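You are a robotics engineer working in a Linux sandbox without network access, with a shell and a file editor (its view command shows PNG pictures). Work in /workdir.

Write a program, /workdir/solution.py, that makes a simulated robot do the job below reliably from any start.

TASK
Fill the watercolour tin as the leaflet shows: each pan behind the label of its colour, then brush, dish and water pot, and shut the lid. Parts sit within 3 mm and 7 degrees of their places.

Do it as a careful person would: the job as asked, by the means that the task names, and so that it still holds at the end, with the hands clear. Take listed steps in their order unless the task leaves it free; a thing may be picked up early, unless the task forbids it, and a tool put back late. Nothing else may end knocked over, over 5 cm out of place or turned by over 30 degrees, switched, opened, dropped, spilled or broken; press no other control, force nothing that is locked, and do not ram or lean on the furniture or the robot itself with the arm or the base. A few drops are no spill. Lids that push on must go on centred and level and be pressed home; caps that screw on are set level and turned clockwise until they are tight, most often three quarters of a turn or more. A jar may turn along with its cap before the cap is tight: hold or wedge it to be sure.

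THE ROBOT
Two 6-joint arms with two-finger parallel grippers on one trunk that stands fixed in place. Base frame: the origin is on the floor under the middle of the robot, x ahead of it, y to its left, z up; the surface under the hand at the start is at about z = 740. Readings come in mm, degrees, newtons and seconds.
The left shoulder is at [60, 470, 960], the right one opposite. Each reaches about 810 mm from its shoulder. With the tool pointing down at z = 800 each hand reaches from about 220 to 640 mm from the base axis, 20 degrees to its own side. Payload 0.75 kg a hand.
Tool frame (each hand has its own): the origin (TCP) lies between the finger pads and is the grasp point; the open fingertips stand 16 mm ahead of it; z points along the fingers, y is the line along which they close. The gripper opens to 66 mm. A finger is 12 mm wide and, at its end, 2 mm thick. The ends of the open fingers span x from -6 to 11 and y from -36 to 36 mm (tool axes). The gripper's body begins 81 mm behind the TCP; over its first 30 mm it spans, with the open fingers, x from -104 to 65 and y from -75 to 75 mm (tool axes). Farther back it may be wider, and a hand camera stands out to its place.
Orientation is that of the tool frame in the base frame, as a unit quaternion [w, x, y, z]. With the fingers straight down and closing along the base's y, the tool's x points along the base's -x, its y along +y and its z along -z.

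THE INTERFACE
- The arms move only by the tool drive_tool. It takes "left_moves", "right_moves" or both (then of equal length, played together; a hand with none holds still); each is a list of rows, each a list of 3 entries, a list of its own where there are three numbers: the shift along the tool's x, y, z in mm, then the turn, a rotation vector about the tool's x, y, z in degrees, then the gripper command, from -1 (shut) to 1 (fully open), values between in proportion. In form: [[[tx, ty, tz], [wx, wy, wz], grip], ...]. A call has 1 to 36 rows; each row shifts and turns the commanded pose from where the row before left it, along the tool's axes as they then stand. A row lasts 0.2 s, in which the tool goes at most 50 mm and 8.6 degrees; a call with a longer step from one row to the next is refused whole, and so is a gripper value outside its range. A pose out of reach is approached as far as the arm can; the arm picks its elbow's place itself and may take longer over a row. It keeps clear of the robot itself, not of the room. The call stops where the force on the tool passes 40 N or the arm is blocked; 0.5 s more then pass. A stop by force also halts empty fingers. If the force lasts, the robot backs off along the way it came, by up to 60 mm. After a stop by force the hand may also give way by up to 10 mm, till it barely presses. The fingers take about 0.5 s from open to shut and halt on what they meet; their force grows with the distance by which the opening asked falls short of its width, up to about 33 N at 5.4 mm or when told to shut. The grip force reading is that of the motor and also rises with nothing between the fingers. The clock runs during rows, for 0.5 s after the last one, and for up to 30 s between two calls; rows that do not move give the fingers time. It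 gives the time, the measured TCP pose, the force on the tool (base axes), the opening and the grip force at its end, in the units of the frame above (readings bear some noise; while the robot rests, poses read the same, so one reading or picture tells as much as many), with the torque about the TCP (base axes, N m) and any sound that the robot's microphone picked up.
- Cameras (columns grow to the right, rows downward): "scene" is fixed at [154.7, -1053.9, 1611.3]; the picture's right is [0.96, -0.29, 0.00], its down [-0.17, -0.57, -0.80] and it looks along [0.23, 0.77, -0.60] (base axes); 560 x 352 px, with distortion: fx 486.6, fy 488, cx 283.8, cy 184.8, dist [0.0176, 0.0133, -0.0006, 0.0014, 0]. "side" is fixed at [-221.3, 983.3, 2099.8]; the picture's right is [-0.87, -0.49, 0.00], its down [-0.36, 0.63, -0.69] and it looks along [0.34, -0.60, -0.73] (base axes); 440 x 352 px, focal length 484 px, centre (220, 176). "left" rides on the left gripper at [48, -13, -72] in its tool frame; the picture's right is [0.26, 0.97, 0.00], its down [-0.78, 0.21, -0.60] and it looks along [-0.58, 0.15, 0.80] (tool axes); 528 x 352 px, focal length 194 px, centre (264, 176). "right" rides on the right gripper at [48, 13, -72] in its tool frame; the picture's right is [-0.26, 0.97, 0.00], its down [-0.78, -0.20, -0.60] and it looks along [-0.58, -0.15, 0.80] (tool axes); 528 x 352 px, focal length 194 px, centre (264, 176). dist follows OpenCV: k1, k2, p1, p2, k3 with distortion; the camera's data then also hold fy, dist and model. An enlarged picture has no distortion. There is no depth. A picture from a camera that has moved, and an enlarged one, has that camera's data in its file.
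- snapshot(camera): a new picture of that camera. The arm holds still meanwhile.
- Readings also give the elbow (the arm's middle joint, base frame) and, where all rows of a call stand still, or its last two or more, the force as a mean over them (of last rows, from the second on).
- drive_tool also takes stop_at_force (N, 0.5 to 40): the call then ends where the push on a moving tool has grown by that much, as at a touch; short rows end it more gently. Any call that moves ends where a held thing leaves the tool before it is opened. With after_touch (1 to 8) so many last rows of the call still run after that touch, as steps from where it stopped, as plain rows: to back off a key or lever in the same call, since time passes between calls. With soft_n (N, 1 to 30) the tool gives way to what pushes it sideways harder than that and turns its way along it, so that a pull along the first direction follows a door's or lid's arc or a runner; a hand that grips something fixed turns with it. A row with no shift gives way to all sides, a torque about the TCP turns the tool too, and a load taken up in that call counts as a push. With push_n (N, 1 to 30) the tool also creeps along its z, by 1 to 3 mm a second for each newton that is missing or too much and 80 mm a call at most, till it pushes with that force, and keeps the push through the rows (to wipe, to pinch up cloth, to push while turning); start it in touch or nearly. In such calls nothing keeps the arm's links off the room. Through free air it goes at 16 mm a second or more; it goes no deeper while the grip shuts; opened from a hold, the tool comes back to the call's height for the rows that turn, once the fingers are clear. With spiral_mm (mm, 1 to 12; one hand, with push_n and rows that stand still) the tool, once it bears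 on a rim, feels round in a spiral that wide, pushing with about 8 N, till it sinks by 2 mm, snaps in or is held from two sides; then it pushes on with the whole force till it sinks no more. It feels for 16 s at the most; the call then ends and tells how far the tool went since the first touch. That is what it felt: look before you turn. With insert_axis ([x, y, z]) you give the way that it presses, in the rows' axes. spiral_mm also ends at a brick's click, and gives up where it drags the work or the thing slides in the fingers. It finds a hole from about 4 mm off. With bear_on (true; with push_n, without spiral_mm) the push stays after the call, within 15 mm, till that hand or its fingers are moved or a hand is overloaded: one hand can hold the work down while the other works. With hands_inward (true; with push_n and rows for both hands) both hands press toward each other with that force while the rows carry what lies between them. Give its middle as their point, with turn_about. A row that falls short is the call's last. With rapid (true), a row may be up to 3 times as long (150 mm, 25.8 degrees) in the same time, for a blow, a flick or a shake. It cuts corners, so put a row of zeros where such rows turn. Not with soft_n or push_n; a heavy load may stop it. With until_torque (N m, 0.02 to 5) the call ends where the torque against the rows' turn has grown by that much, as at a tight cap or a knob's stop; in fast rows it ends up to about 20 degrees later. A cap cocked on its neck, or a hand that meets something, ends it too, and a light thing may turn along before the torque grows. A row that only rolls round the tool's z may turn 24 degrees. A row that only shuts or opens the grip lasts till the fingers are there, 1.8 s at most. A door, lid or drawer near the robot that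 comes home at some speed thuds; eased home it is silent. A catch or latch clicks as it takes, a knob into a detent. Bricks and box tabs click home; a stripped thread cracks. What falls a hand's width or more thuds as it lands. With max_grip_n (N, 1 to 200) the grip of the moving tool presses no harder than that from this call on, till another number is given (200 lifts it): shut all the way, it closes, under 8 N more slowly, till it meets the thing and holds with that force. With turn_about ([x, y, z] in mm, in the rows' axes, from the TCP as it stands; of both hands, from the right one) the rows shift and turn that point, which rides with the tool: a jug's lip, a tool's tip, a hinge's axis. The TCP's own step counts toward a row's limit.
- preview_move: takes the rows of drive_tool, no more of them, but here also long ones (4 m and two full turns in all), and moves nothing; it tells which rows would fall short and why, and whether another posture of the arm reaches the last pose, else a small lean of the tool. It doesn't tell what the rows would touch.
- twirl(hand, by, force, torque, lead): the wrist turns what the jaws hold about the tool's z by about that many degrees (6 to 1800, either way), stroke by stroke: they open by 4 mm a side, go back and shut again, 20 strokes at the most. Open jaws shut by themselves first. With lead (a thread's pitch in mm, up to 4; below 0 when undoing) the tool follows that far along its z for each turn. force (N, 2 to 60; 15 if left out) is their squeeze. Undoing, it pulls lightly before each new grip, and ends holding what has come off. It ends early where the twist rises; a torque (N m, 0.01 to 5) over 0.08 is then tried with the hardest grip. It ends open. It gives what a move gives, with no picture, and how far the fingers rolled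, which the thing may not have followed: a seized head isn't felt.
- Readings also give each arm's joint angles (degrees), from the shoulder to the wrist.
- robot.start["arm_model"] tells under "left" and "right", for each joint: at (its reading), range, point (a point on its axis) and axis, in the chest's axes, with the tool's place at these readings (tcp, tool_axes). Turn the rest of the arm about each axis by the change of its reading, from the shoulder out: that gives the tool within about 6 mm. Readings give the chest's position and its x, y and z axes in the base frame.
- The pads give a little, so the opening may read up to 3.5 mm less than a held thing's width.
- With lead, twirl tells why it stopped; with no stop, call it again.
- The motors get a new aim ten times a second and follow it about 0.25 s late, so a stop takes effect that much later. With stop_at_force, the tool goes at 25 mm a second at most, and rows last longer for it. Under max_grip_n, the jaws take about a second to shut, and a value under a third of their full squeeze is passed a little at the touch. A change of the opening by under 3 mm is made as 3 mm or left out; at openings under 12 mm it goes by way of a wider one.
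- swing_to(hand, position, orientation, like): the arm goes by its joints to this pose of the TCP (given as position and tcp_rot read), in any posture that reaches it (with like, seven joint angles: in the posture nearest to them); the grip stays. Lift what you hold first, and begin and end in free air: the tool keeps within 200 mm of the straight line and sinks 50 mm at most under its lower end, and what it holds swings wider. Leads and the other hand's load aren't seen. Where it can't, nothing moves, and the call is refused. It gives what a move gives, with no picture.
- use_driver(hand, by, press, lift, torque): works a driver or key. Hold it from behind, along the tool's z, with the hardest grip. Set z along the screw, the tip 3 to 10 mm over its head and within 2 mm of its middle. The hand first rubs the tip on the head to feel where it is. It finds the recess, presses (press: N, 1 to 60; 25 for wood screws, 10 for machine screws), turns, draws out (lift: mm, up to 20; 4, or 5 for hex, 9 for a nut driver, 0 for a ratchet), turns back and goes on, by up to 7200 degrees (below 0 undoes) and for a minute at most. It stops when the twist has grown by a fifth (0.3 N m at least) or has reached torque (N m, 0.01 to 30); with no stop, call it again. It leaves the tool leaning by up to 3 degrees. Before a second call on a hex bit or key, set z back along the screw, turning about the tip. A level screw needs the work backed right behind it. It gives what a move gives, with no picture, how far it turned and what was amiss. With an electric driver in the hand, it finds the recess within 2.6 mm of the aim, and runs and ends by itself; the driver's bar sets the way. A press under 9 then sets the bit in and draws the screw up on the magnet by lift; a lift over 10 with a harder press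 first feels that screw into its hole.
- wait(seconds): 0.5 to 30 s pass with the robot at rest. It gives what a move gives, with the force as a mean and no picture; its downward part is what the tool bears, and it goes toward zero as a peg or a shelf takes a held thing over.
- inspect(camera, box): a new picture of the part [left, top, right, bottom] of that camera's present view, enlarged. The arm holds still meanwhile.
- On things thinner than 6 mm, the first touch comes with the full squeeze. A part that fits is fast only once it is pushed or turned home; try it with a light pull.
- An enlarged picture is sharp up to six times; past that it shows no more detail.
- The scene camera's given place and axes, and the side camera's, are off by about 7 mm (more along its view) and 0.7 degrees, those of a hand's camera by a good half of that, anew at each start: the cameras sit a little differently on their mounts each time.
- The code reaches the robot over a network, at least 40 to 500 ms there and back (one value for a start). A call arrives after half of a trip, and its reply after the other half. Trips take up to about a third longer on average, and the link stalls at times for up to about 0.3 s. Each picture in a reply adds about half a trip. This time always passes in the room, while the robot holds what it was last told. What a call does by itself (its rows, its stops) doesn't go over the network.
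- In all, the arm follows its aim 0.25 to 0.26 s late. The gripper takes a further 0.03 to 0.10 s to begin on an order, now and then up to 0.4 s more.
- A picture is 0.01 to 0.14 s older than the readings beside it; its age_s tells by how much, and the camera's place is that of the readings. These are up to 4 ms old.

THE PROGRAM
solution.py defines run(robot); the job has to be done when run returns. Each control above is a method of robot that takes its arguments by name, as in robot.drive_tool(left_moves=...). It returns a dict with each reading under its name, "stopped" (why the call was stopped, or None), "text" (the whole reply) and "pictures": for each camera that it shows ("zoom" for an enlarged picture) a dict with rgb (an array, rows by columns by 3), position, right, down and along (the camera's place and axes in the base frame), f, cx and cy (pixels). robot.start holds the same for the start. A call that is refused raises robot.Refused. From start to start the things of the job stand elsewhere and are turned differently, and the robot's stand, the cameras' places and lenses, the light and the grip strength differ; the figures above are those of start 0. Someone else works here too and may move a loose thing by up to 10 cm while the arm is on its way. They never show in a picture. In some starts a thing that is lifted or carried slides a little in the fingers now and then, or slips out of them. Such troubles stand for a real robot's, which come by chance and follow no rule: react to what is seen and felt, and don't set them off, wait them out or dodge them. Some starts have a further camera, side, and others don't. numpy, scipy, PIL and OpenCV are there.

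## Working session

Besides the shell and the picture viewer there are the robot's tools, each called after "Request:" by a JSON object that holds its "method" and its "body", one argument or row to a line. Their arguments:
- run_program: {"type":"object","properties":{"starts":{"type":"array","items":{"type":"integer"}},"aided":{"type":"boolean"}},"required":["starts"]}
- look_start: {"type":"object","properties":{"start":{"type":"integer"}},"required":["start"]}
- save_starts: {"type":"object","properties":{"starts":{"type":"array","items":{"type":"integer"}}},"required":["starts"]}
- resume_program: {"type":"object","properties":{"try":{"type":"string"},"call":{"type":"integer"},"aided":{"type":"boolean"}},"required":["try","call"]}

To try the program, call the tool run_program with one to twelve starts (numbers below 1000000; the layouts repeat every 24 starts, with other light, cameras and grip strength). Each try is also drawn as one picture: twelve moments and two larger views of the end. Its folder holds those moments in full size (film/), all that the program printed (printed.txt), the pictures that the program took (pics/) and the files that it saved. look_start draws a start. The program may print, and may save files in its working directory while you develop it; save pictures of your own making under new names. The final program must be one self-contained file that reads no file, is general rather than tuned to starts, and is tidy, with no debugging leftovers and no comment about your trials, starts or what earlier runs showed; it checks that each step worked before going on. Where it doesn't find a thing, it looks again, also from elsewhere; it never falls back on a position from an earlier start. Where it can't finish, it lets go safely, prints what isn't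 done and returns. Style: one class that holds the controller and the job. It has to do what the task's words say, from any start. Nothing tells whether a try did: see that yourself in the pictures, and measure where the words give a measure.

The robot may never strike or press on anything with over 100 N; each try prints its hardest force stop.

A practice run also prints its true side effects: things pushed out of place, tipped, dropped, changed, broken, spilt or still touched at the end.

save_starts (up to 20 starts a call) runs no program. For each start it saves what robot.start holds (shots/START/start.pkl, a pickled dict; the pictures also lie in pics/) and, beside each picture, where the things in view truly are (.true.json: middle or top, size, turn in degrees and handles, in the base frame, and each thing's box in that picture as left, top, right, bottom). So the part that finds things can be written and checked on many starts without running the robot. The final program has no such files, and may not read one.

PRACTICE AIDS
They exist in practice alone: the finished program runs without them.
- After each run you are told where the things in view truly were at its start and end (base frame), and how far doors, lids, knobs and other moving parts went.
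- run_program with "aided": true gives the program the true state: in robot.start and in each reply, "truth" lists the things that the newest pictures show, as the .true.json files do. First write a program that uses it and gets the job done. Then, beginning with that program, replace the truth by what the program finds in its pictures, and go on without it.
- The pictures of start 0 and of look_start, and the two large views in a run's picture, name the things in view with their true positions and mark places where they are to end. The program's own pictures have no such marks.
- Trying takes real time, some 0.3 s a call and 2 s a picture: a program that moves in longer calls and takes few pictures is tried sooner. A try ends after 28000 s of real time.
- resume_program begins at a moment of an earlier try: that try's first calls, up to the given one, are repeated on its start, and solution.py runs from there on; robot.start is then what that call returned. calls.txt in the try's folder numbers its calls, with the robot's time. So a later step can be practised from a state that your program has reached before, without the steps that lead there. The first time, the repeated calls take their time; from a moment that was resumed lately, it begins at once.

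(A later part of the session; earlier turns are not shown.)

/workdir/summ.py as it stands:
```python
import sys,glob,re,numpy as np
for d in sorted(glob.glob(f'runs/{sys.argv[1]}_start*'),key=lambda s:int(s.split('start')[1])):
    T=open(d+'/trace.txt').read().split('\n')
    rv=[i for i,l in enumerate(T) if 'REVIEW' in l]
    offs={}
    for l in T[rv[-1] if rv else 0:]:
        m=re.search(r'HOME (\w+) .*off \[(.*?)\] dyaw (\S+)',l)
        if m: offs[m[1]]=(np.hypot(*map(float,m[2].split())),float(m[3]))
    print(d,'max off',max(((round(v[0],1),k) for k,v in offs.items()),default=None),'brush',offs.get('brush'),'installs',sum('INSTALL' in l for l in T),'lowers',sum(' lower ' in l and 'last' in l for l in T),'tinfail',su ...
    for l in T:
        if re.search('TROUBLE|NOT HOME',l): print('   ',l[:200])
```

Request:
{"method": "run_program", "body": {
  "starts": [126,130,131,132,133,134,144,145],
  "aided": true
}}

```text
start 126: the program ran to its end; ended at 1447 s after 813 calls; force stops 0; side effects: none; picture: runs/047_start126/film.png
truly, at the start (base frame, mm): watercolour tin middle [485.0, 0.0, 747.0], turned -105.0 degrees; teal refill pan middle [317.0, 314.0, 756.0], turned -90.0 degrees; red refill pan middle [318.0, 230.0, 756.0], turned -90.0 degrees; white refill pan middle [379.0, 314.0, 756.0], turned -90.0 degrees; yellow refill pan middle [380.0, 230.0, 756.0], turned -90.0 degrees; brown refill pan middle [441.0, 314.0, 756.0], turned -90.0 degrees; pink refill pan middle [442.0, 230.0, 756.0], turned -90.0 degrees; blue refill pan middle [503.0, 314.0, 756.0], turned -90.0 degrees; orange refill pan middle [500.0, 214.0, 756.0], turned 132.0 degrees; green refill pan middle [351.0, -228.0, 756.0], turned -86.0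 degrees; purple refill pan middle [356.0, -312.0, 756.0], turned -86.0 degrees; travel brush middle [539.0, -254.0, 760.0], turned 5.0 degrees; small blue dish middle [457.0, -240.0, 756.0], turned 157.0 degrees; little water pot middle [444.0, -307.0, 758.0], turned -86.0 degrees; brush board middle [446.0, -265.0, 749.0], turned -86.0 degrees; pan board middle [411.0, 272.0, 744.0], turned -90.0 degrees
truly, at the end (base frame, mm): watercolour tin middle [488.0, 2.0, 747.0], turned -105.0 degrees; teal refill pan middle [500.0, 51.0, 751.0], turned -105.0 degrees; red refill pan middle [443.0, 15.0, 751.0], turned -105.0 degrees; white refill pan middle [461.0, -95.0, 751.0], turned -104.0 degrees; yellow refill pan middle [470.0, 112.0, 751.0], turned -105.0 degrees; brown refill pan middle [474.0, -46.0, 751.0], turned -105.0 degrees; pink refill pan middle [431.0, -34.0, 751.0], turned 75.0 degrees; blue refill pan middle [513.0, 101.0, 751.0], turned -106.0 degrees; orange refill pan middle [457.0, 63.0, 751.0], turned 75.0 degrees; green refill pan middle [487.0, 3.0, 751.0], turned -104.0 degrees; purple refill pan middle [417.0, -83.0, 751.0], turned -105.0 degrees; travel brush middle [554.0, 47.0, 753.0], turned -15.0 degrees; small blue dish middle [528.0, -52.0, 751.0], turned -104.0 degrees; little water pot middle [513.0, -106.0, 753.0], turned -132.0 degrees; folded yellow t-shirt middle [431.0, 561.0, 792.0], turned -90.0 degrees; folded yellow t-shirt middle [437.0, 555.0, 771.0], turned -89.0 degrees
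truly, parts that move: watercolour tin lid turns from 0 (shut) to 135 (open) degrees: 135 at the start, -0 to 135 on the way, -0 at the end
teal: the fingers did not get down beside it
teal: the fingers did not get down beside it
pot: it is not where it was
Done.
real 711s cpu 125s

start 130: the program ran to its end; ended at 1638 s after 933 calls; force stops 0; side effects: none; picture: runs/047_start130/film.png
truly, at the start (base frame, mm): watercolour tin middle [507.0, -8.0, 747.0], turned -86.0 degrees; teal refill pan middle [383.0, 297.0, 756.0], turned -89.0 degrees; red refill pan middle [384.0, 213.0, 756.0], turned -89.0 degrees; white refill pan middle [445.0, 298.0, 756.0], turned -89.0 degrees; yellow refill pan middle [436.0, 214.0, 756.0], turned -58.0 degrees; brown refill pan middle [507.0, 299.0, 756.0], turned -89.0 degrees; pink refill pan middle [508.0, 215.0, 756.0], turned -89.0 degrees; blue refill pan middle [569.0, 300.0, 756.0], turned -89.0 degrees; orange refill pan middle [570.0, 216.0, 756.0], turned -89.0 degrees; green refill pan middle [375.0, -213.0, 756.0], turned -93.0 degrees; purple refill pan middle [370.0, -297.0, 756.0], turned -93.0 degrees; travel brush middle [559.0, -261.0, 760.0], turned -2.0 degrees; small blue dish middle [456.0, -201.0, 756.0], turned -135.0 degrees; little water pot middle [458.0, -303.0, 758.0], turned -93.0 degrees; pan board middle [476.0, 257.0, 744.0], turned -89.0 degrees; brush board middle [466.0, -261.0, 749.0], turned -93.0 degrees
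truly, at the end (base frame, mm): watercolour tin middle [514.0, -6.0, 747.0], turned -86.0 degrees; teal refill pan middle [508.0, 44.0, 751.0], turned -85.0 degrees; red refill pan middle [468.0, -9.0, 751.0], turned -86.0 degrees; white refill pan middle [521.0, -108.0, 751.0], turned -86.0 degrees; yellow refill pan middle [460.0, 92.0, 751.0], turned -85.0 degrees; brown refill pan middle [517.0, -56.0, 751.0], turned -86.0 degrees; pink refill pan middle [471.0, -60.0, 751.0], turned 94.0 degrees; blue refill pan middle [504.0, 95.0, 751.0], turned -85.0 degrees; orange refill pan middle [464.0, 41.0, 751.0], turned -85.0 degrees; green refill pan middle [513.0, -7.0, 751.0], turned -86.0 degrees; purple refill pan middle [476.0, -110.0, 751.0], turned -86.0 degrees; travel brush middle [561.0, 58.0, 753.0], turned 5.0 degrees; small blue dish middle [569.0, -44.0, 751.0], turned -85.0 degrees; little water pot middle [574.0, -100.0, 753.0], turned -118.0 degrees; folded yellow t-shirt middle [481.0, 561.0, 792.0], turned -90.0 degrees; folded yellow t-shirt middle [487.0, 555.0, 771.0], turned -89.0 degrees
truly, parts that move: watercolour tin lid turns from 0 (shut) to 135 (open) degrees: 135 at the start, -0 to 135 on the way, -0 at the end
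red: it does not go into its slot
Done.
real 784s cpu 121s

start 131: the program ran to its end; ended at 935 s after 653 calls; force stops 0; side effects: none; picture: runs/047_start131/film.png
truly, at the start (base frame, mm): watercolour tin middle [412.0, -51.0, 747.0], turned -83.0 degrees; teal refill pan middle [355.0, 267.0, 756.0], turned 52.0 degrees; red refill pan middle [363.0, 198.0, 756.0], turned -95.0 degrees; white refill pan middle [433.0, 276.0, 756.0], turned -95.0 degrees; yellow refill pan middle [425.0, 192.0, 756.0], turned -95.0 degrees; brown refill pan middle [494.0, 270.0, 756.0], turned -95.0 degrees; pink refill pan middle [476.0, 174.0, 756.0], turned 84.0 degrees; blue refill pan middle [556.0, 264.0, 756.0], turned -95.0 degrees; orange refill pan middle [566.0, 168.0, 756.0], turned -63.0 degrees; green refill pan middle [334.0, -280.0, 756.0], turned -85.0 degrees; purple refill pan middle [342.0, -363.0, 756.0], turned -85.0 degrees; travel brush middle [523.0, -299.0, 760.0], turned 6.0 degrees; small blue dish middle [422.0, -272.0, 756.0], turned -85.0 degrees; little water pot middle [442.0, -366.0, 758.0], turned -108.0 degrees; pan board middle [459.0, 231.0, 744.0], turned -95.0 degrees; brush board middle [431.0, -313.0, 749.0], turned -85.0 degrees
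truly, at the end (base frame, mm): watercolour tin middle [413.0, -52.0, 747.0], turned -83.0 degrees; teal refill pan middle [406.0, -2.0, 751.0], turned -83.0 degrees; red refill pan middle [367.0, -57.0, 751.0], turned -83.0 degrees; white refill pan middle [423.0, -153.0, 751.0], turned -83.0 degrees; yellow refill pan middle [355.0, 44.0, 751.0], turned -83.0 degrees; brown refill pan middle [418.0, -102.0, 751.0], turned 97.0 degrees; pink refill pan middle [373.0, -107.0, 751.0], turned 97.0 degrees; blue refill pan middle [399.0, 49.0, 751.0], turned -83.0 degrees; orange refill pan middle [361.0, -7.0, 751.0], turned -83.0 degrees; green refill pan middle [412.0, -51.0, 751.0], turned -83.0 degrees; purple refill pan middle [380.0, -157.0, 751.0], turned -83.0 degrees; travel brush middle [457.0, 13.0, 753.0], turned 7.0 degrees; small blue dish middle [470.0, -86.0, 751.0], turned -83.0 degrees; little water pot middle [477.0, -144.0, 753.0], turned -129.0 degrees; folded yellow t-shirt middle [431.0, 511.0, 792.0], turned -90.0 degrees; folded yellow t-shirt middle [437.0, 505.0, 771.0], turned -89.0 degrees
truly, parts that move: watercolour tin lid turns from 0 (shut) to 135 (open) degrees: 135 at the start, -0 to 135 on the way, -0 at the end
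brown: it is not where it was
Done.
real 541s cpu 103s

start 132: the program ran to its end; ended at 1053 s after 614 calls; force stops 0; side effects: none; picture: runs/047_start132/film.png
truly, at the start (base frame, mm): watercolour tin middle [460.0, 55.0, 747.0], turned -114.0 degrees; teal refill pan middle [395.0, 365.0, 756.0], turned -93.0 degrees; red refill pan middle [395.0, 288.0, 756.0], turned 33.0 degrees; white refill pan middle [457.0, 361.0, 756.0], turned -93.0 degrees; yellow refill pan middle [452.0, 277.0, 756.0], turned -93.0 degrees; brown refill pan middle [519.0, 358.0, 756.0], turned -93.0 degrees; pink refill pan middle [514.0, 274.0, 756.0], turned -93.0 degrees; blue refill pan middle [574.0, 336.0, 756.0], turned 122.0 degrees; orange refill pan middle [576.0, 270.0, 756.0], turned -93.0 degrees; green refill pan middle [454.0, -146.0, 756.0], turned -46.0 degrees; purple refill pan middle [424.0, -248.0, 756.0], turned -101.0 degrees; travel brush middle [616.0, -238.0, 760.0], turned -10.0 degrees; small blue dish middle [527.0, -183.0, 756.0], turned -101.0 degrees; little water pot middle [522.0, -250.0, 758.0], turned 64.0 degrees; pan board middle [486.0, 317.0, 744.0], turned -93.0 degrees; watercolour tin lid middle [594.0, -4.0, 802.0], turned to 135.0 degrees (shut 0.0, open 135.0)
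truly, at the end (base frame, mm): watercolour tin middle [481.0, 8.0, 747.0], turned -123.0 degrees; teal refill pan middle [507.0, 51.0, 751.0], turned -123.0 degrees; red refill pan middle [442.0, 33.0, 751.0], turned -123.0 degrees; white refill pan middle [426.0, -77.0, 751.0], turned -123.0 degrees; yellow refill pan middle [497.0, 118.0, 751.0], turned 57.0 degrees; brown refill pan middle [453.0, -34.0, 751.0], turned -123.0 degrees; pink refill pan middle [414.0, -10.0, 751.0], turned -123.0 degrees; blue refill pan middle [535.0, 94.0, 751.0], turned -123.0 degrees; orange refill pan middle [469.0, 76.0, 751.0], turned -122.0 degrees; green refill pan middle [480.0, 9.0, 751.0], turned 57.0 degrees; purple refill pan middle [387.0, -53.0, 751.0], turned -122.0 degrees; travel brush middle [557.0, 30.0, 753.0], turned -33.0 degrees; small blue dish middle [502.0, -56.0, 751.0], turned -123.0 degrees; little water pot middle [472.0, -103.0, 753.0], turned 1.0 degrees; folded yellow t-shirt middle [481.0, 611.0, 792.0], turned -90.0 degrees; folded yellow t-shirt middle [487.0, 605.0, 771.0], turned -89.0 degrees
truly, parts that move: watercolour tin lid turns from 0 (shut) to 135 (open) degrees: 135 at the start, -0 to 135 on the way, -0 at the end
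green: it is not where it was
Done.
real 557s cpu 101s

start 133: the program ran to its end; ended at 1369 s after 741 calls; force stops 0; side effects: none; picture: runs/047_start133/film.png
truly, at the start (base frame, mm): watercolour tin middle [465.0, -99.0, 747.0], turned -113.0 degrees; teal refill pan middle [338.0, 205.0, 756.0], turned -91.0 degrees; red refill pan middle [336.0, 121.0, 756.0], turned -91.0 degrees; white refill pan middle [401.0, 220.0, 756.0], turned -153.0 degrees; yellow refill pan middle [388.0, 124.0, 756.0], turned -12.0 degrees; brown refill pan middle [462.0, 202.0, 756.0], turned -91.0 degrees; pink refill pan middle [460.0, 118.0, 756.0], turned -91.0 degrees; blue refill pan middle [524.0, 200.0, 756.0], turned -91.0 degrees; orange refill pan middle [522.0, 116.0, 756.0], turned -91.0 degrees; green refill pan middle [337.0, -319.0, 756.0], turned -94.0 degrees; purple refill pan middle [312.0, -408.0, 756.0], turned 161.0 degrees; travel brush middle [520.0, -368.0, 760.0], turned -3.0 degrees; small blue dish middle [408.0, -342.0, 756.0], turned 79.0 degrees; little water pot middle [419.0, -409.0, 758.0], turned -94.0 degrees; brush board middle [427.0, -367.0, 749.0], turned -94.0 degrees; watercolour tin lid middle [599.0, -156.0, 802.0], turned to 135.0 degrees (shut 0.0, open 135.0)
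truly, at the end (base frame, mm): watercolour tin middle [471.0, -96.0, 747.0], turned -113.0 degrees; teal refill pan middle [489.0, -48.0, 751.0], turned -113.0 degrees; red refill pan middle [428.0, -77.0, 751.0], turned 67.0 degrees; white refill pan middle [430.0, -188.0, 751.0], turned -113.0 degrees; yellow refill pan middle [468.0, 16.0, 751.0], turned -113.0 degrees; brown refill pan middle [449.0, -141.0, 751.0], turned 67.0 degrees; pink refill pan middle [408.0, -124.0, 751.0], turned 67.0 degrees; blue refill pan middle [509.0, -1.0, 751.0], turned -113.0 degrees; orange refill pan middle [448.0, -31.0, 751.0], turned -114.0 degrees; green refill pan middle [470.0, -95.0, 751.0], turned -113.0 degrees; purple refill pan middle [388.0, -170.0, 751.0], turned -113.0 degrees; travel brush middle [542.0, -61.0, 753.0], turned -23.0 degrees; small blue dish middle [502.0, -155.0, 751.0], turned -113.0 degrees; little water pot middle [481.0, -207.0, 753.0], turned -117.0 degrees; folded yellow t-shirt middle [431.0, 461.0, 792.0], turned -90.0 degrees; folded yellow t-shirt middle [437.0, 455.0, 771.0], turned -89.0 degrees
truly, parts that move: watercolour tin lid turns from 0 (shut) to 135 (open) degrees: 135 at the start, -0 to 135 on the way, -0 at the end
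Done.
real 650s cpu 102s

start 134: the program ran to its end; ended at 1235 s after 667 calls; force stops 0; side effects: none; picture: runs/047_start134/film.png
truly, at the start (base frame, mm): watercolour tin middle [480.0, -5.0, 747.0], turned -79.0 degrees; teal refill pan middle [360.0, 302.0, 756.0], turned -88.0 degrees; red refill pan middle [362.0, 218.0, 756.0], turned -88.0 degrees; white refill pan middle [422.0, 304.0, 756.0], turned -88.0 degrees; yellow refill pan middle [424.0, 220.0, 756.0], turned -88.0 degrees; brown refill pan middle [484.0, 306.0, 756.0], turned -88.0 degrees; pink refill pan middle [486.0, 222.0, 756.0], turned -88.0 degrees; blue refill pan middle [554.0, 321.0, 756.0], turned -34.0 degrees; orange refill pan middle [548.0, 224.0, 756.0], turned -88.0 degrees; green refill pan middle [367.0, -211.0, 756.0], turned -110.0 degrees; purple refill pan middle [355.0, -307.0, 756.0], turned -87.0 degrees; travel brush middle [539.0, -251.0, 760.0], turned 4.0 degrees; small blue dish middle [439.0, -219.0, 756.0], turned -87.0 degrees; little water pot middle [443.0, -303.0, 758.0], turned -87.0 degrees; brush board middle [446.0, -260.0, 749.0], turned -87.0 degrees; watercolour tin lid middle [623.0, 23.0, 802.0], turned to 135.0 degrees (shut 0.0, open 135.0)
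truly, at the end (base frame, mm): watercolour tin middle [511.0, 33.0, 747.0], turned -72.0 degrees; teal refill pan middle [494.0, 80.0, 751.0], turned -72.0 degrees; red refill pan middle [467.0, 17.0, 751.0], turned -72.0 degrees; white refill pan middle [541.0, -65.0, 751.0], turned -72.0 degrees; yellow refill pan middle [435.0, 114.0, 751.0], turned -72.0 degrees; brown refill pan middle [525.0, -17.0, 751.0], turned -72.0 degrees; pink refill pan middle [483.0, -31.0, 751.0], turned -72.0 degrees; blue refill pan middle [478.0, 128.0, 751.0], turned -72.0 degrees; orange refill pan middle [451.0, 65.0, 751.0], turned 108.0 degrees; green refill pan middle [509.0, 31.0, 751.0], turned -72.0 degrees; purple refill pan middle [499.0, -79.0, 751.0], turned -72.0 degrees; travel brush middle [542.0, 105.0, 753.0], turned 19.0 degrees; small blue dish middle [574.0, 9.0, 751.0], turned -72.0 degrees; little water pot middle [591.0, -46.0, 753.0], turned -98.0 degrees; folded yellow t-shirt middle [431.0, 561.0, 792.0], turned -90.0 degrees; folded yellow t-shirt middle [437.0, 555.0, 771.0], turned -89.0 degrees
truly, parts that move: watercolour tin lid turns from 0 (shut) to 135 (open) degrees: 135 at the start, -0 to 135 on the way, -0 at the end
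brown: it is not where it was
brown: it is not where it was
Done.
real 613s cpu 100s

start 144: the program ran to its end; ended at 1384 s after 882 calls; force stops 0; side effects: none; picture: runs/047_start144/film.png
truly, at the start (base frame, mm): watercolour tin middle [475.0, 2.0, 747.0], turned -72.0 degrees; teal refill pan middle [318.0, 314.0, 756.0], turned -94.0 degrees; red refill pan middle [312.0, 230.0, 756.0], turned -94.0 degrees; white refill pan middle [380.0, 310.0, 756.0], turned -94.0 degrees; yellow refill pan middle [374.0, 226.0, 756.0], turned -94.0 degrees; brown refill pan middle [441.0, 306.0, 756.0], turned -94.0 degrees; pink refill pan middle [436.0, 222.0, 756.0], turned -94.0 degrees; blue refill pan middle [521.0, 307.0, 756.0], turned -160.0 degrees; orange refill pan middle [498.0, 218.0, 756.0], turned -94.0 degrees; green refill pan middle [334.0, -222.0, 756.0], turned -96.0 degrees; purple refill pan middle [320.0, -294.0, 756.0], turned -7.0 degrees; travel brush middle [515.0, -279.0, 760.0], turned -5.0 degrees; small blue dish middle [421.0, -232.0, 756.0], turned -96.0 degrees; little water pot middle [413.0, -299.0, 758.0], turned 73.0 degrees; pan board middle [408.0, 266.0, 744.0], turned -94.0 degrees; watercolour tin lid middle [614.0, 47.0, 802.0], turned to 135.0 degrees (shut 0.0, open 135.0)
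truly, at the end (base frame, mm): watercolour tin middle [500.0, 45.0, 747.0], turned -63.0 degrees; teal refill pan middle [477.0, 90.0, 751.0], turned 117.0 degrees; red refill pan middle [459.0, 24.0, 751.0], turned -63.0 degrees; white refill pan middle [544.0, -46.0, 751.0], turned -64.0 degrees; yellow refill pan middle [413.0, 115.0, 751.0], turned -63.0 degrees; brown refill pan middle [521.0, -1.0, 751.0], turned -63.0 degrees; pink refill pan middle [481.0, -21.0, 751.0], turned -63.0 degrees; blue refill pan middle [454.0, 135.0, 751.0], turned 117.0 degrees; orange refill pan middle [437.0, 70.0, 751.0], turned -63.0 degrees; green refill pan middle [500.0, 45.0, 751.0], turned -63.0 degrees; purple refill pan middle [504.0, -67.0, 751.0], turned -63.0 degrees; travel brush middle [520.0, 122.0, 753.0], turned 27.0 degrees; small blue dish middle [566.0, 31.0, 751.0], turned -63.0 degrees; little water pot middle [592.0, -19.0, 753.0], turned 99.0 degrees; folded yellow t-shirt middle [431.0, 561.0, 792.0], turned -90.0 degrees; folded yellow t-shirt middle [437.0, 555.0, 771.0], turned -89.0 degrees
truly, parts that move: watercolour tin lid turns from 0 (shut) to 135 (open) degrees: 135 at the start, -0 to 135 on the way, -0 at the end
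Done.
real 706s cpu 118s

start 145: the program ran to its end; ended at 875 s after 588 calls; force stops 0; side effects: none; picture: runs/047_start145/film.png
truly, at the start (base frame, mm): watercolour tin middle [413.0, -17.0, 747.0], turned -86.0 degrees; teal refill pan middle [290.0, 318.0, 756.0], turned -88.0 degrees; red refill pan middle [282.0, 216.0, 756.0], turned -62.0 degrees; white refill pan middle [352.0, 320.0, 756.0], turned -88.0 degrees; yellow refill pan middle [355.0, 236.0, 756.0], turned -88.0 degrees; brown refill pan middle [414.0, 322.0, 756.0], turned -88.0 degrees; pink refill pan middle [417.0, 238.0, 756.0], turned -88.0 degrees; blue refill pan middle [476.0, 324.0, 756.0], turned -88.0 degrees; orange refill pan middle [479.0, 240.0, 756.0], turned -88.0 degrees; green refill pan middle [305.0, -217.0, 756.0], turned -92.0 degrees; purple refill pan middle [304.0, -314.0, 756.0], turned 69.0 degrees; travel brush middle [490.0, -260.0, 760.0], turned -1.0 degrees; small blue dish middle [393.0, -220.0, 756.0], turned -92.0 degrees; little water pot middle [397.0, -318.0, 758.0], turned 117.0 degrees; pan board middle [385.0, 279.0, 744.0], turned -88.0 degrees; brush board middle [397.0, -262.0, 749.0], turned -92.0 degrees
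truly, at the end (base frame, mm): watercolour tin middle [413.0, -16.0, 747.0], turned -86.0 degrees; teal refill pan middle [408.0, 35.0, 751.0], turned -86.0 degrees; red refill pan middle [367.0, -19.0, 751.0], turned -85.0 degrees; white refill pan middle [419.0, -117.0, 751.0], turned -86.0 degrees; yellow refill pan middle [360.0, 81.0, 751.0], turned -86.0 degrees; brown refill pan middle [416.0, -67.0, 751.0], turned -86.0 degrees; pink refill pan middle [371.0, -70.0, 751.0], turned -87.0 degrees; blue refill pan middle [404.0, 85.0, 751.0], turned -86.0 degrees; orange refill pan middle [364.0, 31.0, 751.0], turned -86.0 degrees; green refill pan middle [412.0, -16.0, 751.0], turned 94.0 degrees; purple refill pan middle [375.0, -120.0, 751.0], turned 94.0 degrees; travel brush middle [461.0, 48.0, 753.0], turned 4.0 degrees; small blue dish middle [468.0, -54.0, 751.0], turned -86.0 degrees; little water pot middle [472.0, -111.0, 753.0], turned 92.0 degrees; folded yellow t-shirt middle [381.0, 561.0, 792.0], turned -90.0 degrees; folded yellow t-shirt middle [387.0, 555.0, 771.0], turned -89.0 degrees
truly, parts that move: watercolour tin lid turns from 0 (shut) to 135 (open) degrees: 135 at the start, -0 to 135 on the way, -0 at the end
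Done.
real 501s cpu 90s
```

```bash
cd /workdir; python3 summ.py 047 | sed 's/np.float64//g' | cut -c1-175; echo; grep -h ' HOME' runs/047_*/trace.txt | grep -v 'NOT HOME' | grep -v 'tilt 0 ' | grep -v brush | cut -c1-200
```

```text
runs/047_start126 max off ((1.8), 'pink') brush ((0.5), 0.0) installs 27 lowers 45 tinfail 0
    [69 v26 150s]  NOT HOME blue [ 0.3 -2.8  2.9] [-14.3  -0.1   0.6] TRUE [506.0, 99.0, 754.0] tilt 17 off [ 0.7 -3.5] dyaw 0.0 tin [485.0, 0.0] -105.0
    [73 v28 157s]  NOT HOME blue [ 0.5 -2.8  2.8] [-14.2   0.2   0.7] TRUE [506.0, 99.0, 754.0] tilt 17 off [ 0.7 -3.5] dyaw 0.0 tin [485.0, 0.0] -105.0
    [147 v51 280s]  NOT HOME teal [ 0.6 -2.7  2.7] [-14.8  -0.1   0.2] TRUE [493.0, 51.0, 754.0] tilt 17 off [ 0.8 -4.4] dyaw 0.0 tin [486.0, 1.0] -105.0
    [151 v53 288s]  NOT HOME teal [ 0.6 -2.7  2.8] [-14.7  -0.1   0.2] TRUE [493.0, 51.0, 754.0] tilt 17 off [ 0.8 -4.4] dyaw 0.0 tin [486.0, 1.0] -105.0
    [160 v55 305s] TROUBLE the fingers did not get down beside it 53.9
    [166 v57 315s]  NOT HOME teal [ 0.8 -2.4  2.3] [-14.5   0.2   0.3] TRUE [494.0, 51.0, 754.0] tilt 17 off [ 0.5 -3.4] dyaw 0.0 tin [486.0, 1.0] -105.0
    [175 v59 331s] TROUBLE the fingers did not get down beside it 53.9
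    [181 v61 342s]  NOT HOME teal [ 0.5 -2.6  2.8] [-14.7  -0.1  -0. ] TRUE [494.0, 51.0, 754.0] tilt 17 off [ 0.5 -3.4] dyaw 0.0 tin [486.0, 1.0] -105.0
    [189 v63 357s] TROUBLE the fingers did not get down beside it 53.9
    [195 v65 367s]  NOT HOME teal [ 0.8 -2.5  2.7] [-14.7   0.    0. ] TRUE [494.0, 51.0, 754.0] tilt 17 off [ 0.5 -3.4] dyaw 0.0 tin [486.0, 1.0] -105.0
    [538 v161 954s]  NOT HOME white [2.2 0.1 3.3] [ 0.2 -7.8 -1.7] TRUE [458.0, -99.0, 754.0] tilt 8 off [ 2.3 -0.3] dyaw -2.0 tin [487.0, 1.0] -105.0
    [542 v163 962s]  NOT HOME white [2.2 0.1 3.4] [ 0.2 -7.8 -1.5] TRUE [458.0, -99.0, 754.0] tilt 8 off [ 2.3 -0.3] dyaw -2.0 tin [487.0, 1.0] -105.0
    [664 v200 1177s]  NOT HOME dish [0.5 0.  3.7] [13.3  0.3 -0.9] TRUE [527.0, -53.0, 754.0] tilt 11 off [-0.3  0.8] dyaw -1.0 tin [487.0, 1.0] -105.0
    [668 v202 1184s]  NOT HOME dish [0.6 0.1 3.7] [13.3  0.2 -0.8] TRUE [527.0, -53.0, 754.0] tilt 11 off [-0.3  0.8] dyaw -1.0 tin [487.0, 1.0] -105.0
    [711 v213 1248s] TROUBLE it is not where it was 43.8
runs/047_start130 max off ((1.9), 'pot') brush ((0.7071067811865476), 1.0) installs 29 lowers 53 tinfail 2
    [209 v68 397s]  NOT HOME brown [0.5 0.2 2.8] [12.9  0.1 -1.2] TRUE [513.0, -61.0, 754.0] tilt 15 off [1.3 2.2] dyaw -2.0 tin [509.0, -9.0] -86.0
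    [213 v70 404s]  NOT HOME brown [0.6 0.3 2.8] [12.9  0.2 -1.2] TRUE [513.0, -61.0, 754.0] tilt 15 off [1.3 2.2] dyaw -2.0 tin [509.0, -9.0] -86.0
    [306 v95 556s]  NOT HOME orange [-1.3 -0.4  3.2] [0.1 7.5 1.2] TRUE [459.0, 41.0, 754.0] tilt 8 off [-3.4  0.4] dyaw 2.0 tin [510.0, -9.0] -85.0
    [310 v97 563s]  NOT HOME orange [-1.3 -0.4  3.1] [0.1 7.5 1.2] TRUE [459.0, 41.0, 754.0] tilt 8 off [-3.4  0.4] dyaw 2.0 tin [510.0, -9.0] -85.0
    [365 v114 653s]  NOT HOME red [-0.5 -0.3  0.2] [-0.   0.1 -0. ] TRUE [461.0, -13.0, 754.0] tilt 16 off [-0.4 -3.4] dyaw 0.0 tin [511.0, -9.0] -85.0
    [369 v116 661s]  NOT HOME red [-0.6 -0.4  0.1] [-0.1  0.1 -0.3] TRUE [461.0, -13.0, 754.0] tilt 16 off [-0.4 -3.4] dyaw 0.0 tin [511.0, -9.0] -85.0
    [448 v133 773s] TROUBLE it does not go into its slot 27.0
    [541 v159 936s]  NOT HOME pink [0.  0.4 2.9] [12.9  0.1 -0.7] TRUE [473.0, -60.0, 754.0] tilt 15 off [0.2 3.1] dyaw -1.0 tin [513.0, -6.0] -86.0
    [545 v161 943s]  NOT HOME pink [-0.   0.5  3. ] [12.9  0.1 -0.9] TRUE [473.0, -60.0, 754.0] tilt 15 off [0.2 3.1] dyaw -1.0 tin [513.0, -6.0] -86.0
    [840 v251 1456s]  NOT HOME pot [-0.1 -1.6  3. ] [-12.2  -0.1  -0.2] TRUE [569.0, -102.0, 757.0] tilt 14 off [ 0.4 -3.6] dyaw -3.0 tin [514.0, -6.0] -86.0
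    [844 v253 1464s]  NOT HOME pot [-0.1 -1.5  2.9] [-12.4  -0.1  -0.4] TRUE [569.0, -102.0, 757.0] tilt 14 off [ 0.4 -3.6] dyaw -3.0 tin [514.0, -6.0] -86.0
runs/047_start131 max off ((1.8), 'orange') brush ((1.3601470508735445), 0.0) installs 20 lowers 35 tinfail 0
    [155 v50 247s] TROUBLE it is not where it was 40.0
    [186 v60 288s]  NOT HOME brown [ 2.2 -0.   3.3] [-0.1 -7.8  0.9] TRUE [417.0, -106.0, 754.0] tilt 8 off [3.3 0.2] dyaw 1.0 tin [412.0, -52.0] -83.0
    [190 v62 294s]  NOT HOME brown [ 2.1 -0.1  3.2] [ 0.1 -7.8  0.8] TRUE [417.0, -106.0, 754.0] tilt 8 off [3.3 0.2] dyaw 1.0 tin [412.0, -52.0] -83.0
    [491 v147 699s]  NOT HOME dish [ 0.5 -1.6  4. ] [-13.4   0.1   1.8] TRUE [466.0, -88.0, 755.0] tilt 12 off [ 0.2 -2.6] dyaw 2.0 tin [412.0, -52.0] -83.0
    [495 v149 705s]  NOT HOME dish [ 0.5 -1.6  4.1] [-13.3   0.1   1.9] TRUE [466.0, -88.0, 755.0] tilt 12 off [ 0.2 -2.6] dyaw 2.0 tin [412.0, -52.0] -83.0
    [555 v170 777s]  NOT HOME pot [-0.3 -0.7  6.7] [-0.4  0.4 -0. ] TRUE [476.0, -141.0, 756.0] tilt 13 off [-3.1  0.9] dyaw 44.0 tin [412.0, -52.0] -83.0
    [576 v184 810s]  NOT HOME pot [-0.3 -0.7  6.4] [-0.1  0.   0.4] TRUE [476.0, -141.0, 756.0] tilt 13 off [-3.1  0.9] dyaw 44.0 tin [412.0, -52.0] -83.0
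runs/047_start132 max off ((1.2), 'yellow') brush ((0.8246211251235321), 0.0) installs 20 lowers 34 tinfail 0
    [101 v34 192s] TROUBLE it is not where it was 39.9
    [270 v84 469s]  NOT HOME red [2.6 0.1 3.3] [ 0.  -7.7  0.7] TRUE [416.0, 70.0, 754.0] tilt 8 off [4.2 0.5] dyaw 1.0 tin [460.0, 55.0] -114.0
    [274 v86 476s]  NOT HOME red [2.6 0.1 3.4] [ 0.  -7.7  0.5] TRUE [416.0, 70.0, 754.0] tilt 8 off [4.2 0.5] dyaw 1.0 tin [460.0, 55.0] -114.0
    [329 v103 554s]  NOT HOME pink [0.5 0.8 3. ] [12.8 -0.1  0. ] TRUE [399.0, 26.0, 754.0] tilt 15 off [0.4 2.9] dyaw 0.0 tin [460.0, 55.0] -114.0
    [333 v105 561s]  NOT HOME pink [0.5 0.8 2.9] [12.9 -0.  -0. ] TRUE [399.0, 26.0, 754.0] tilt 15 off [0.4 2.9] dyaw 0.0 tin [460.0, 55.0] -114.0
runs/047_start133 max off ((1.5), 'purple') brush ((0.1414213562373095), 0.0) installs 25 lowers 41 tinfail 0
    [86 v32 187s]  NOT HOME blue [-1.1  0.4  3.2] [-0.1  7.7 -1.8] TRUE [504.0, -3.0, 754.0] tilt 8 off [-1.8  0.2] dyaw -2.0 tin [465.0, -99.0] -113.0
    [90 v34 194s]  NOT HOME blue [-1.2  0.4  3.1] [-0.1  7.8 -1.7] TRUE [504.0, -3.0, 754.0] tilt 8 off [-1.8  0.2] dyaw -2.0 tin [465.0, -99.0] -113.0
    [168 v57 331s]  NOT HOME teal [-1.9  0.4  3.3] [-0.1  7.8 -1.5] TRUE [486.0, -49.0, 754.0] tilt 8 off [-2.9  0.7] dyaw -2.0 tin [466.0, -99.0] -113.0
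    [172 v59 338s]  NOT HOME teal [-2.   0.4  3.3] [-0.2  7.8 -1.6] TRUE [486.0, -49.0, 754.0] tilt 8 off [-2.9  0.7] dyaw -2.0 tin [466.0, -99.0] -113.0
    [507 v154 934s]  NOT HOME purple [1.2 0.4 3.2] [ 0.  -7.6 -0.7] TRUE [385.0, -172.0, 754.0] tilt 8 off [1.4 1.9] dyaw 0.0 tin [468.0, -96.0] -114.0
    [511 v156 941s]  NOT HOME purple [1.2 0.4 3.2] [ 0.1 -7.8 -0.7] TRUE [385.0, -172.0, 754.0] tilt 8 off [1.4 1.9] dyaw 0.0 tin [468.0, -96.0] -114.0
    [623 v186 1136s]  NOT HOME brush [3.5 0.6 0.8] [ 0.  -0.3 -0.4] TRUE [540.0, -65.0, 753.0] tilt 90 off [3.8 1.4] dyaw 0.0 tin [469.0, -96.0] -113.0
    [625 v187 1139s]  NOT HOME brush [3.5 0.7 0.6] [ 0.  -0.3 -0.4] TRUE [540.0, -65.0, 753.0] tilt 90 off [3.8 1.4] dyaw 0.0 tin [469.0, -96.0] -113.0
runs/047_start134 max off ((1.8), 'dish') brush ((0.447213595499958), 0.0) installs 23 lowers 36 tinfail 0
    [169 v54 332s] TROUBLE it is not where it was 39.8
    [177 v56 359s] TROUBLE it is not where it was 34.8
    [209 v66 415s]  NOT HOME brown [-0.5  0.1  3.1] [0.2 7.7 0.3] TRUE [490.0, -56.0, 754.0] tilt 8 off [-1.3  0.3] dyaw 1.0 tin [482.0, -7.0] -79.0
    [213 v68 422s]  NOT HOME brown [-0.5  0.1  3.1] [0.1 7.6 0.3] TRUE [490.0, -56.0, 754.0] tilt 8 off [-1.3  0.3] dyaw 1.0 tin [482.0, -7.0] -79.0
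    [451 v137 831s]  NOT HOME white [-0.1  1.9  3.4] [12.9 -0.3  2. ] TRUE [504.0, -108.0, 754.0] tilt 16 off [-0.4  4.5] dyaw 2.0 tin [482.0, -9.0] -79.0
    [455 v139 838s]  NOT HOME white [-0.1  1.9  3.5] [13.1 -0.1  2. ] TRUE [504.0, -108.0, 754.0] tilt 16 off [-0.4  4.5] dyaw 2.0 tin [482.0, -9.0] -79.0
runs/047_start144 max off ((1.4), 'white') brush ((0.3605551275463989), 0.0) installs 28 lowers 49 tinfail 0
    [67 v26 134s]  NOT HOME blue [ 1.5 -0.1  3.2] [-0.  -7.8  0.1] TRUE [443.0, 96.0, 754.0] tilt 8 off [2.5 0.4] dyaw 0.0 tin [475.0, 2.0] -72.0
    [71 v28 140s]  NOT HOME blue [ 1.5 -0.1  3.2] [ 0.1 -7.7 -0. ] TRUE [443.0, 96.0, 754.0] tilt 8 off [2.5 0.4] dyaw 0.0 tin [475.0, 2.0] -72.0
    [179 v59 303s]  NOT HOME green [3.9 0.2 3.3] [-0.1 -7.9  0.8] TRUE [476.0, -4.0, 754.0] tilt 8 off [5.1 1.2] dyaw 1.0 tin [475.0, 1.0] -72.0
    [183 v61 310s]  NOT HOME green [3.9 0.2 3.3] [-0.  -7.9  0.8] TRUE [476.0, -4.0, 754.0] tilt 8 off [5.1 1.2] dyaw 1.0 tin [475.0, 1.0] -72.0
    [292 v92 476s]  NOT HOME yellow [-1.5  0.2  3.2] [0.  7.7 0.1] TRUE [401.0, 84.0, 754.0] tilt 8 off [-2.5  0.8] dyaw 0.0 tin [477.0, -1.0] -72.0
    [296 v94 482s]  NOT HOME yellow [-1.5  0.1  3.3] [ 0.   7.7 -0. ] TRUE [401.0, 84.0, 754.0] tilt 8 off [-2.5  0.8] dyaw 0.0 tin [477.0, -1.0] -72.0
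    [352 v111 553s]  NOT HOME orange [ 1.9 -0.4  3.4] [ 0.2 -7.7 -1.5] TRUE [418.0, 31.0, 754.0] tilt 8 off [3.2 0.3] dyaw -2.0 tin [477.0, 0.0] -72.0
    [356 v113 560s]  NOT HOME orange [ 1.9 -0.4  3.4] [ 0.3 -7.6 -1.5] TRUE [418.0, 31.0, 754.0] tilt 8 off [3.2 0.3] dyaw -2.0 tin [477.0, 0.0] -72.0
    [416 v131 648s]  NOT HOME red [ 3.  -0.3  3.3] [-0.1 -7.9 -0.5] TRUE [434.0, -18.0, 754.0] tilt 8 off [3.8 0.3] dyaw -1.0 tin [477.0, 0.0] -72.0
    [420 v133 654s]  NOT HOME red [ 3.  -0.3  3.2] [-0.1 -7.7 -0.5] TRUE [434.0, -18.0, 754.0] tilt 8 off [3.8 0.3] dyaw -1.0 tin [477.0, 0.0] -72.0
    [526 v164 813s]  NOT HOME purple [2.6 0.2 3.1] [-0.1 -7.8  0.6] TRUE [466.0, -114.0, 754.0] tilt 8 off [2.9 0.2] dyaw 1.0 tin [478.0, 0.0] -72.0
    [530 v166 819s]  NOT HOME purple [2.6 0.2 3.2] [-0.1 -7.8  0.5] TRUE [466.0, -114.0, 754.0] tilt 8 off [2.9 0.2] dyaw 1.0 tin [478.0, 0.0] -72.0
    [607 v189 939s]  NOT HOME white [-1.3 -0.3  3.3] [ 0.2  7.8 -0.3] TRUE [506.0, -95.0, 754.0] tilt 8 off [-2.5  0. ] dyaw -1.0 tin [477.0, 0.0] -72.0
    [611 v191 945s]  NOT HOME white [-1.3 -0.3  3.3] [ 0.2  7.8 -0.3] TRUE [506.0, -95.0, 754.0] tilt 8 off [-2.5  0. ] dyaw -1.0 tin [477.0, 0.0] -72.0
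    [757 v234 1177s]  NOT HOME dish [ 0.9 -0.1  4.2] [ 0.4 -9.9 -2. ] TRUE [539.0, -26.0, 754.0] tilt 9 off [ 1.8 -0.9] dyaw -2.0 tin [477.0, 0.0] -72.0
    [761 v236 1184s]  NOT HOME dish [ 0.8 -0.1  4.2] [ 0.4 -9.9 -1.7] TRUE [539.0, -26.0, 754.0] tilt 9 off [ 1.8 -0.9] dyaw -2.0 tin [477.0, 0.0] -72.0
runs/047_start145 max off ((1.7), 'brown') brush ((0.6403124237432849), 0.0) installs 18 lowers 33 tinfail 0
    [295 v89 448s]  NOT HOME pink [-1.9 -0.5  3.3] [0.2 7.7 2.4] TRUE [370.0, -68.0, 754.0] tilt 8 off [-3.   0.3] dyaw 3.0 tin [413.0, -17.0] -86.0
    [299 v91 455s]  NOT HOME pink [-2.  -0.4  3.3] [0.3 7.7 2.3] TRUE [370.0, -68.0, 754.0] tilt 8 off [-3.   0.3] dyaw 3.0 tin [413.0, -17.0] -86.0
    [479 v144 708s]  NOT HOME dish [-1.  -0.1  3.9] [ 0.2 10.2  1.9] TRUE [468.0, -52.0, 754.0] tilt 9 off [-2.4 -0.4] dyaw 2.0 tin [414.0, -16.0] -86.0
    [483 v146 714s]  NOT HOME dish [-0.9 -0.2  4. ] [ 0.2 10.3  1.8] TRUE [468.0, -52.0, 754.0] tilt 9 off [-2.4 -0.4] dyaw 2.0 tin [414.0, -16.0] -86.0

[548 v165 768s]  HOME pot [-1.3  0.8  0.2] [ 0.   0.1 -0.1] TRUE [476.0, -141.0, 756.0] tilt 13 off [-3.1  0.9] dyaw 44.0 tin [412.0, -52.0] -83.0
```

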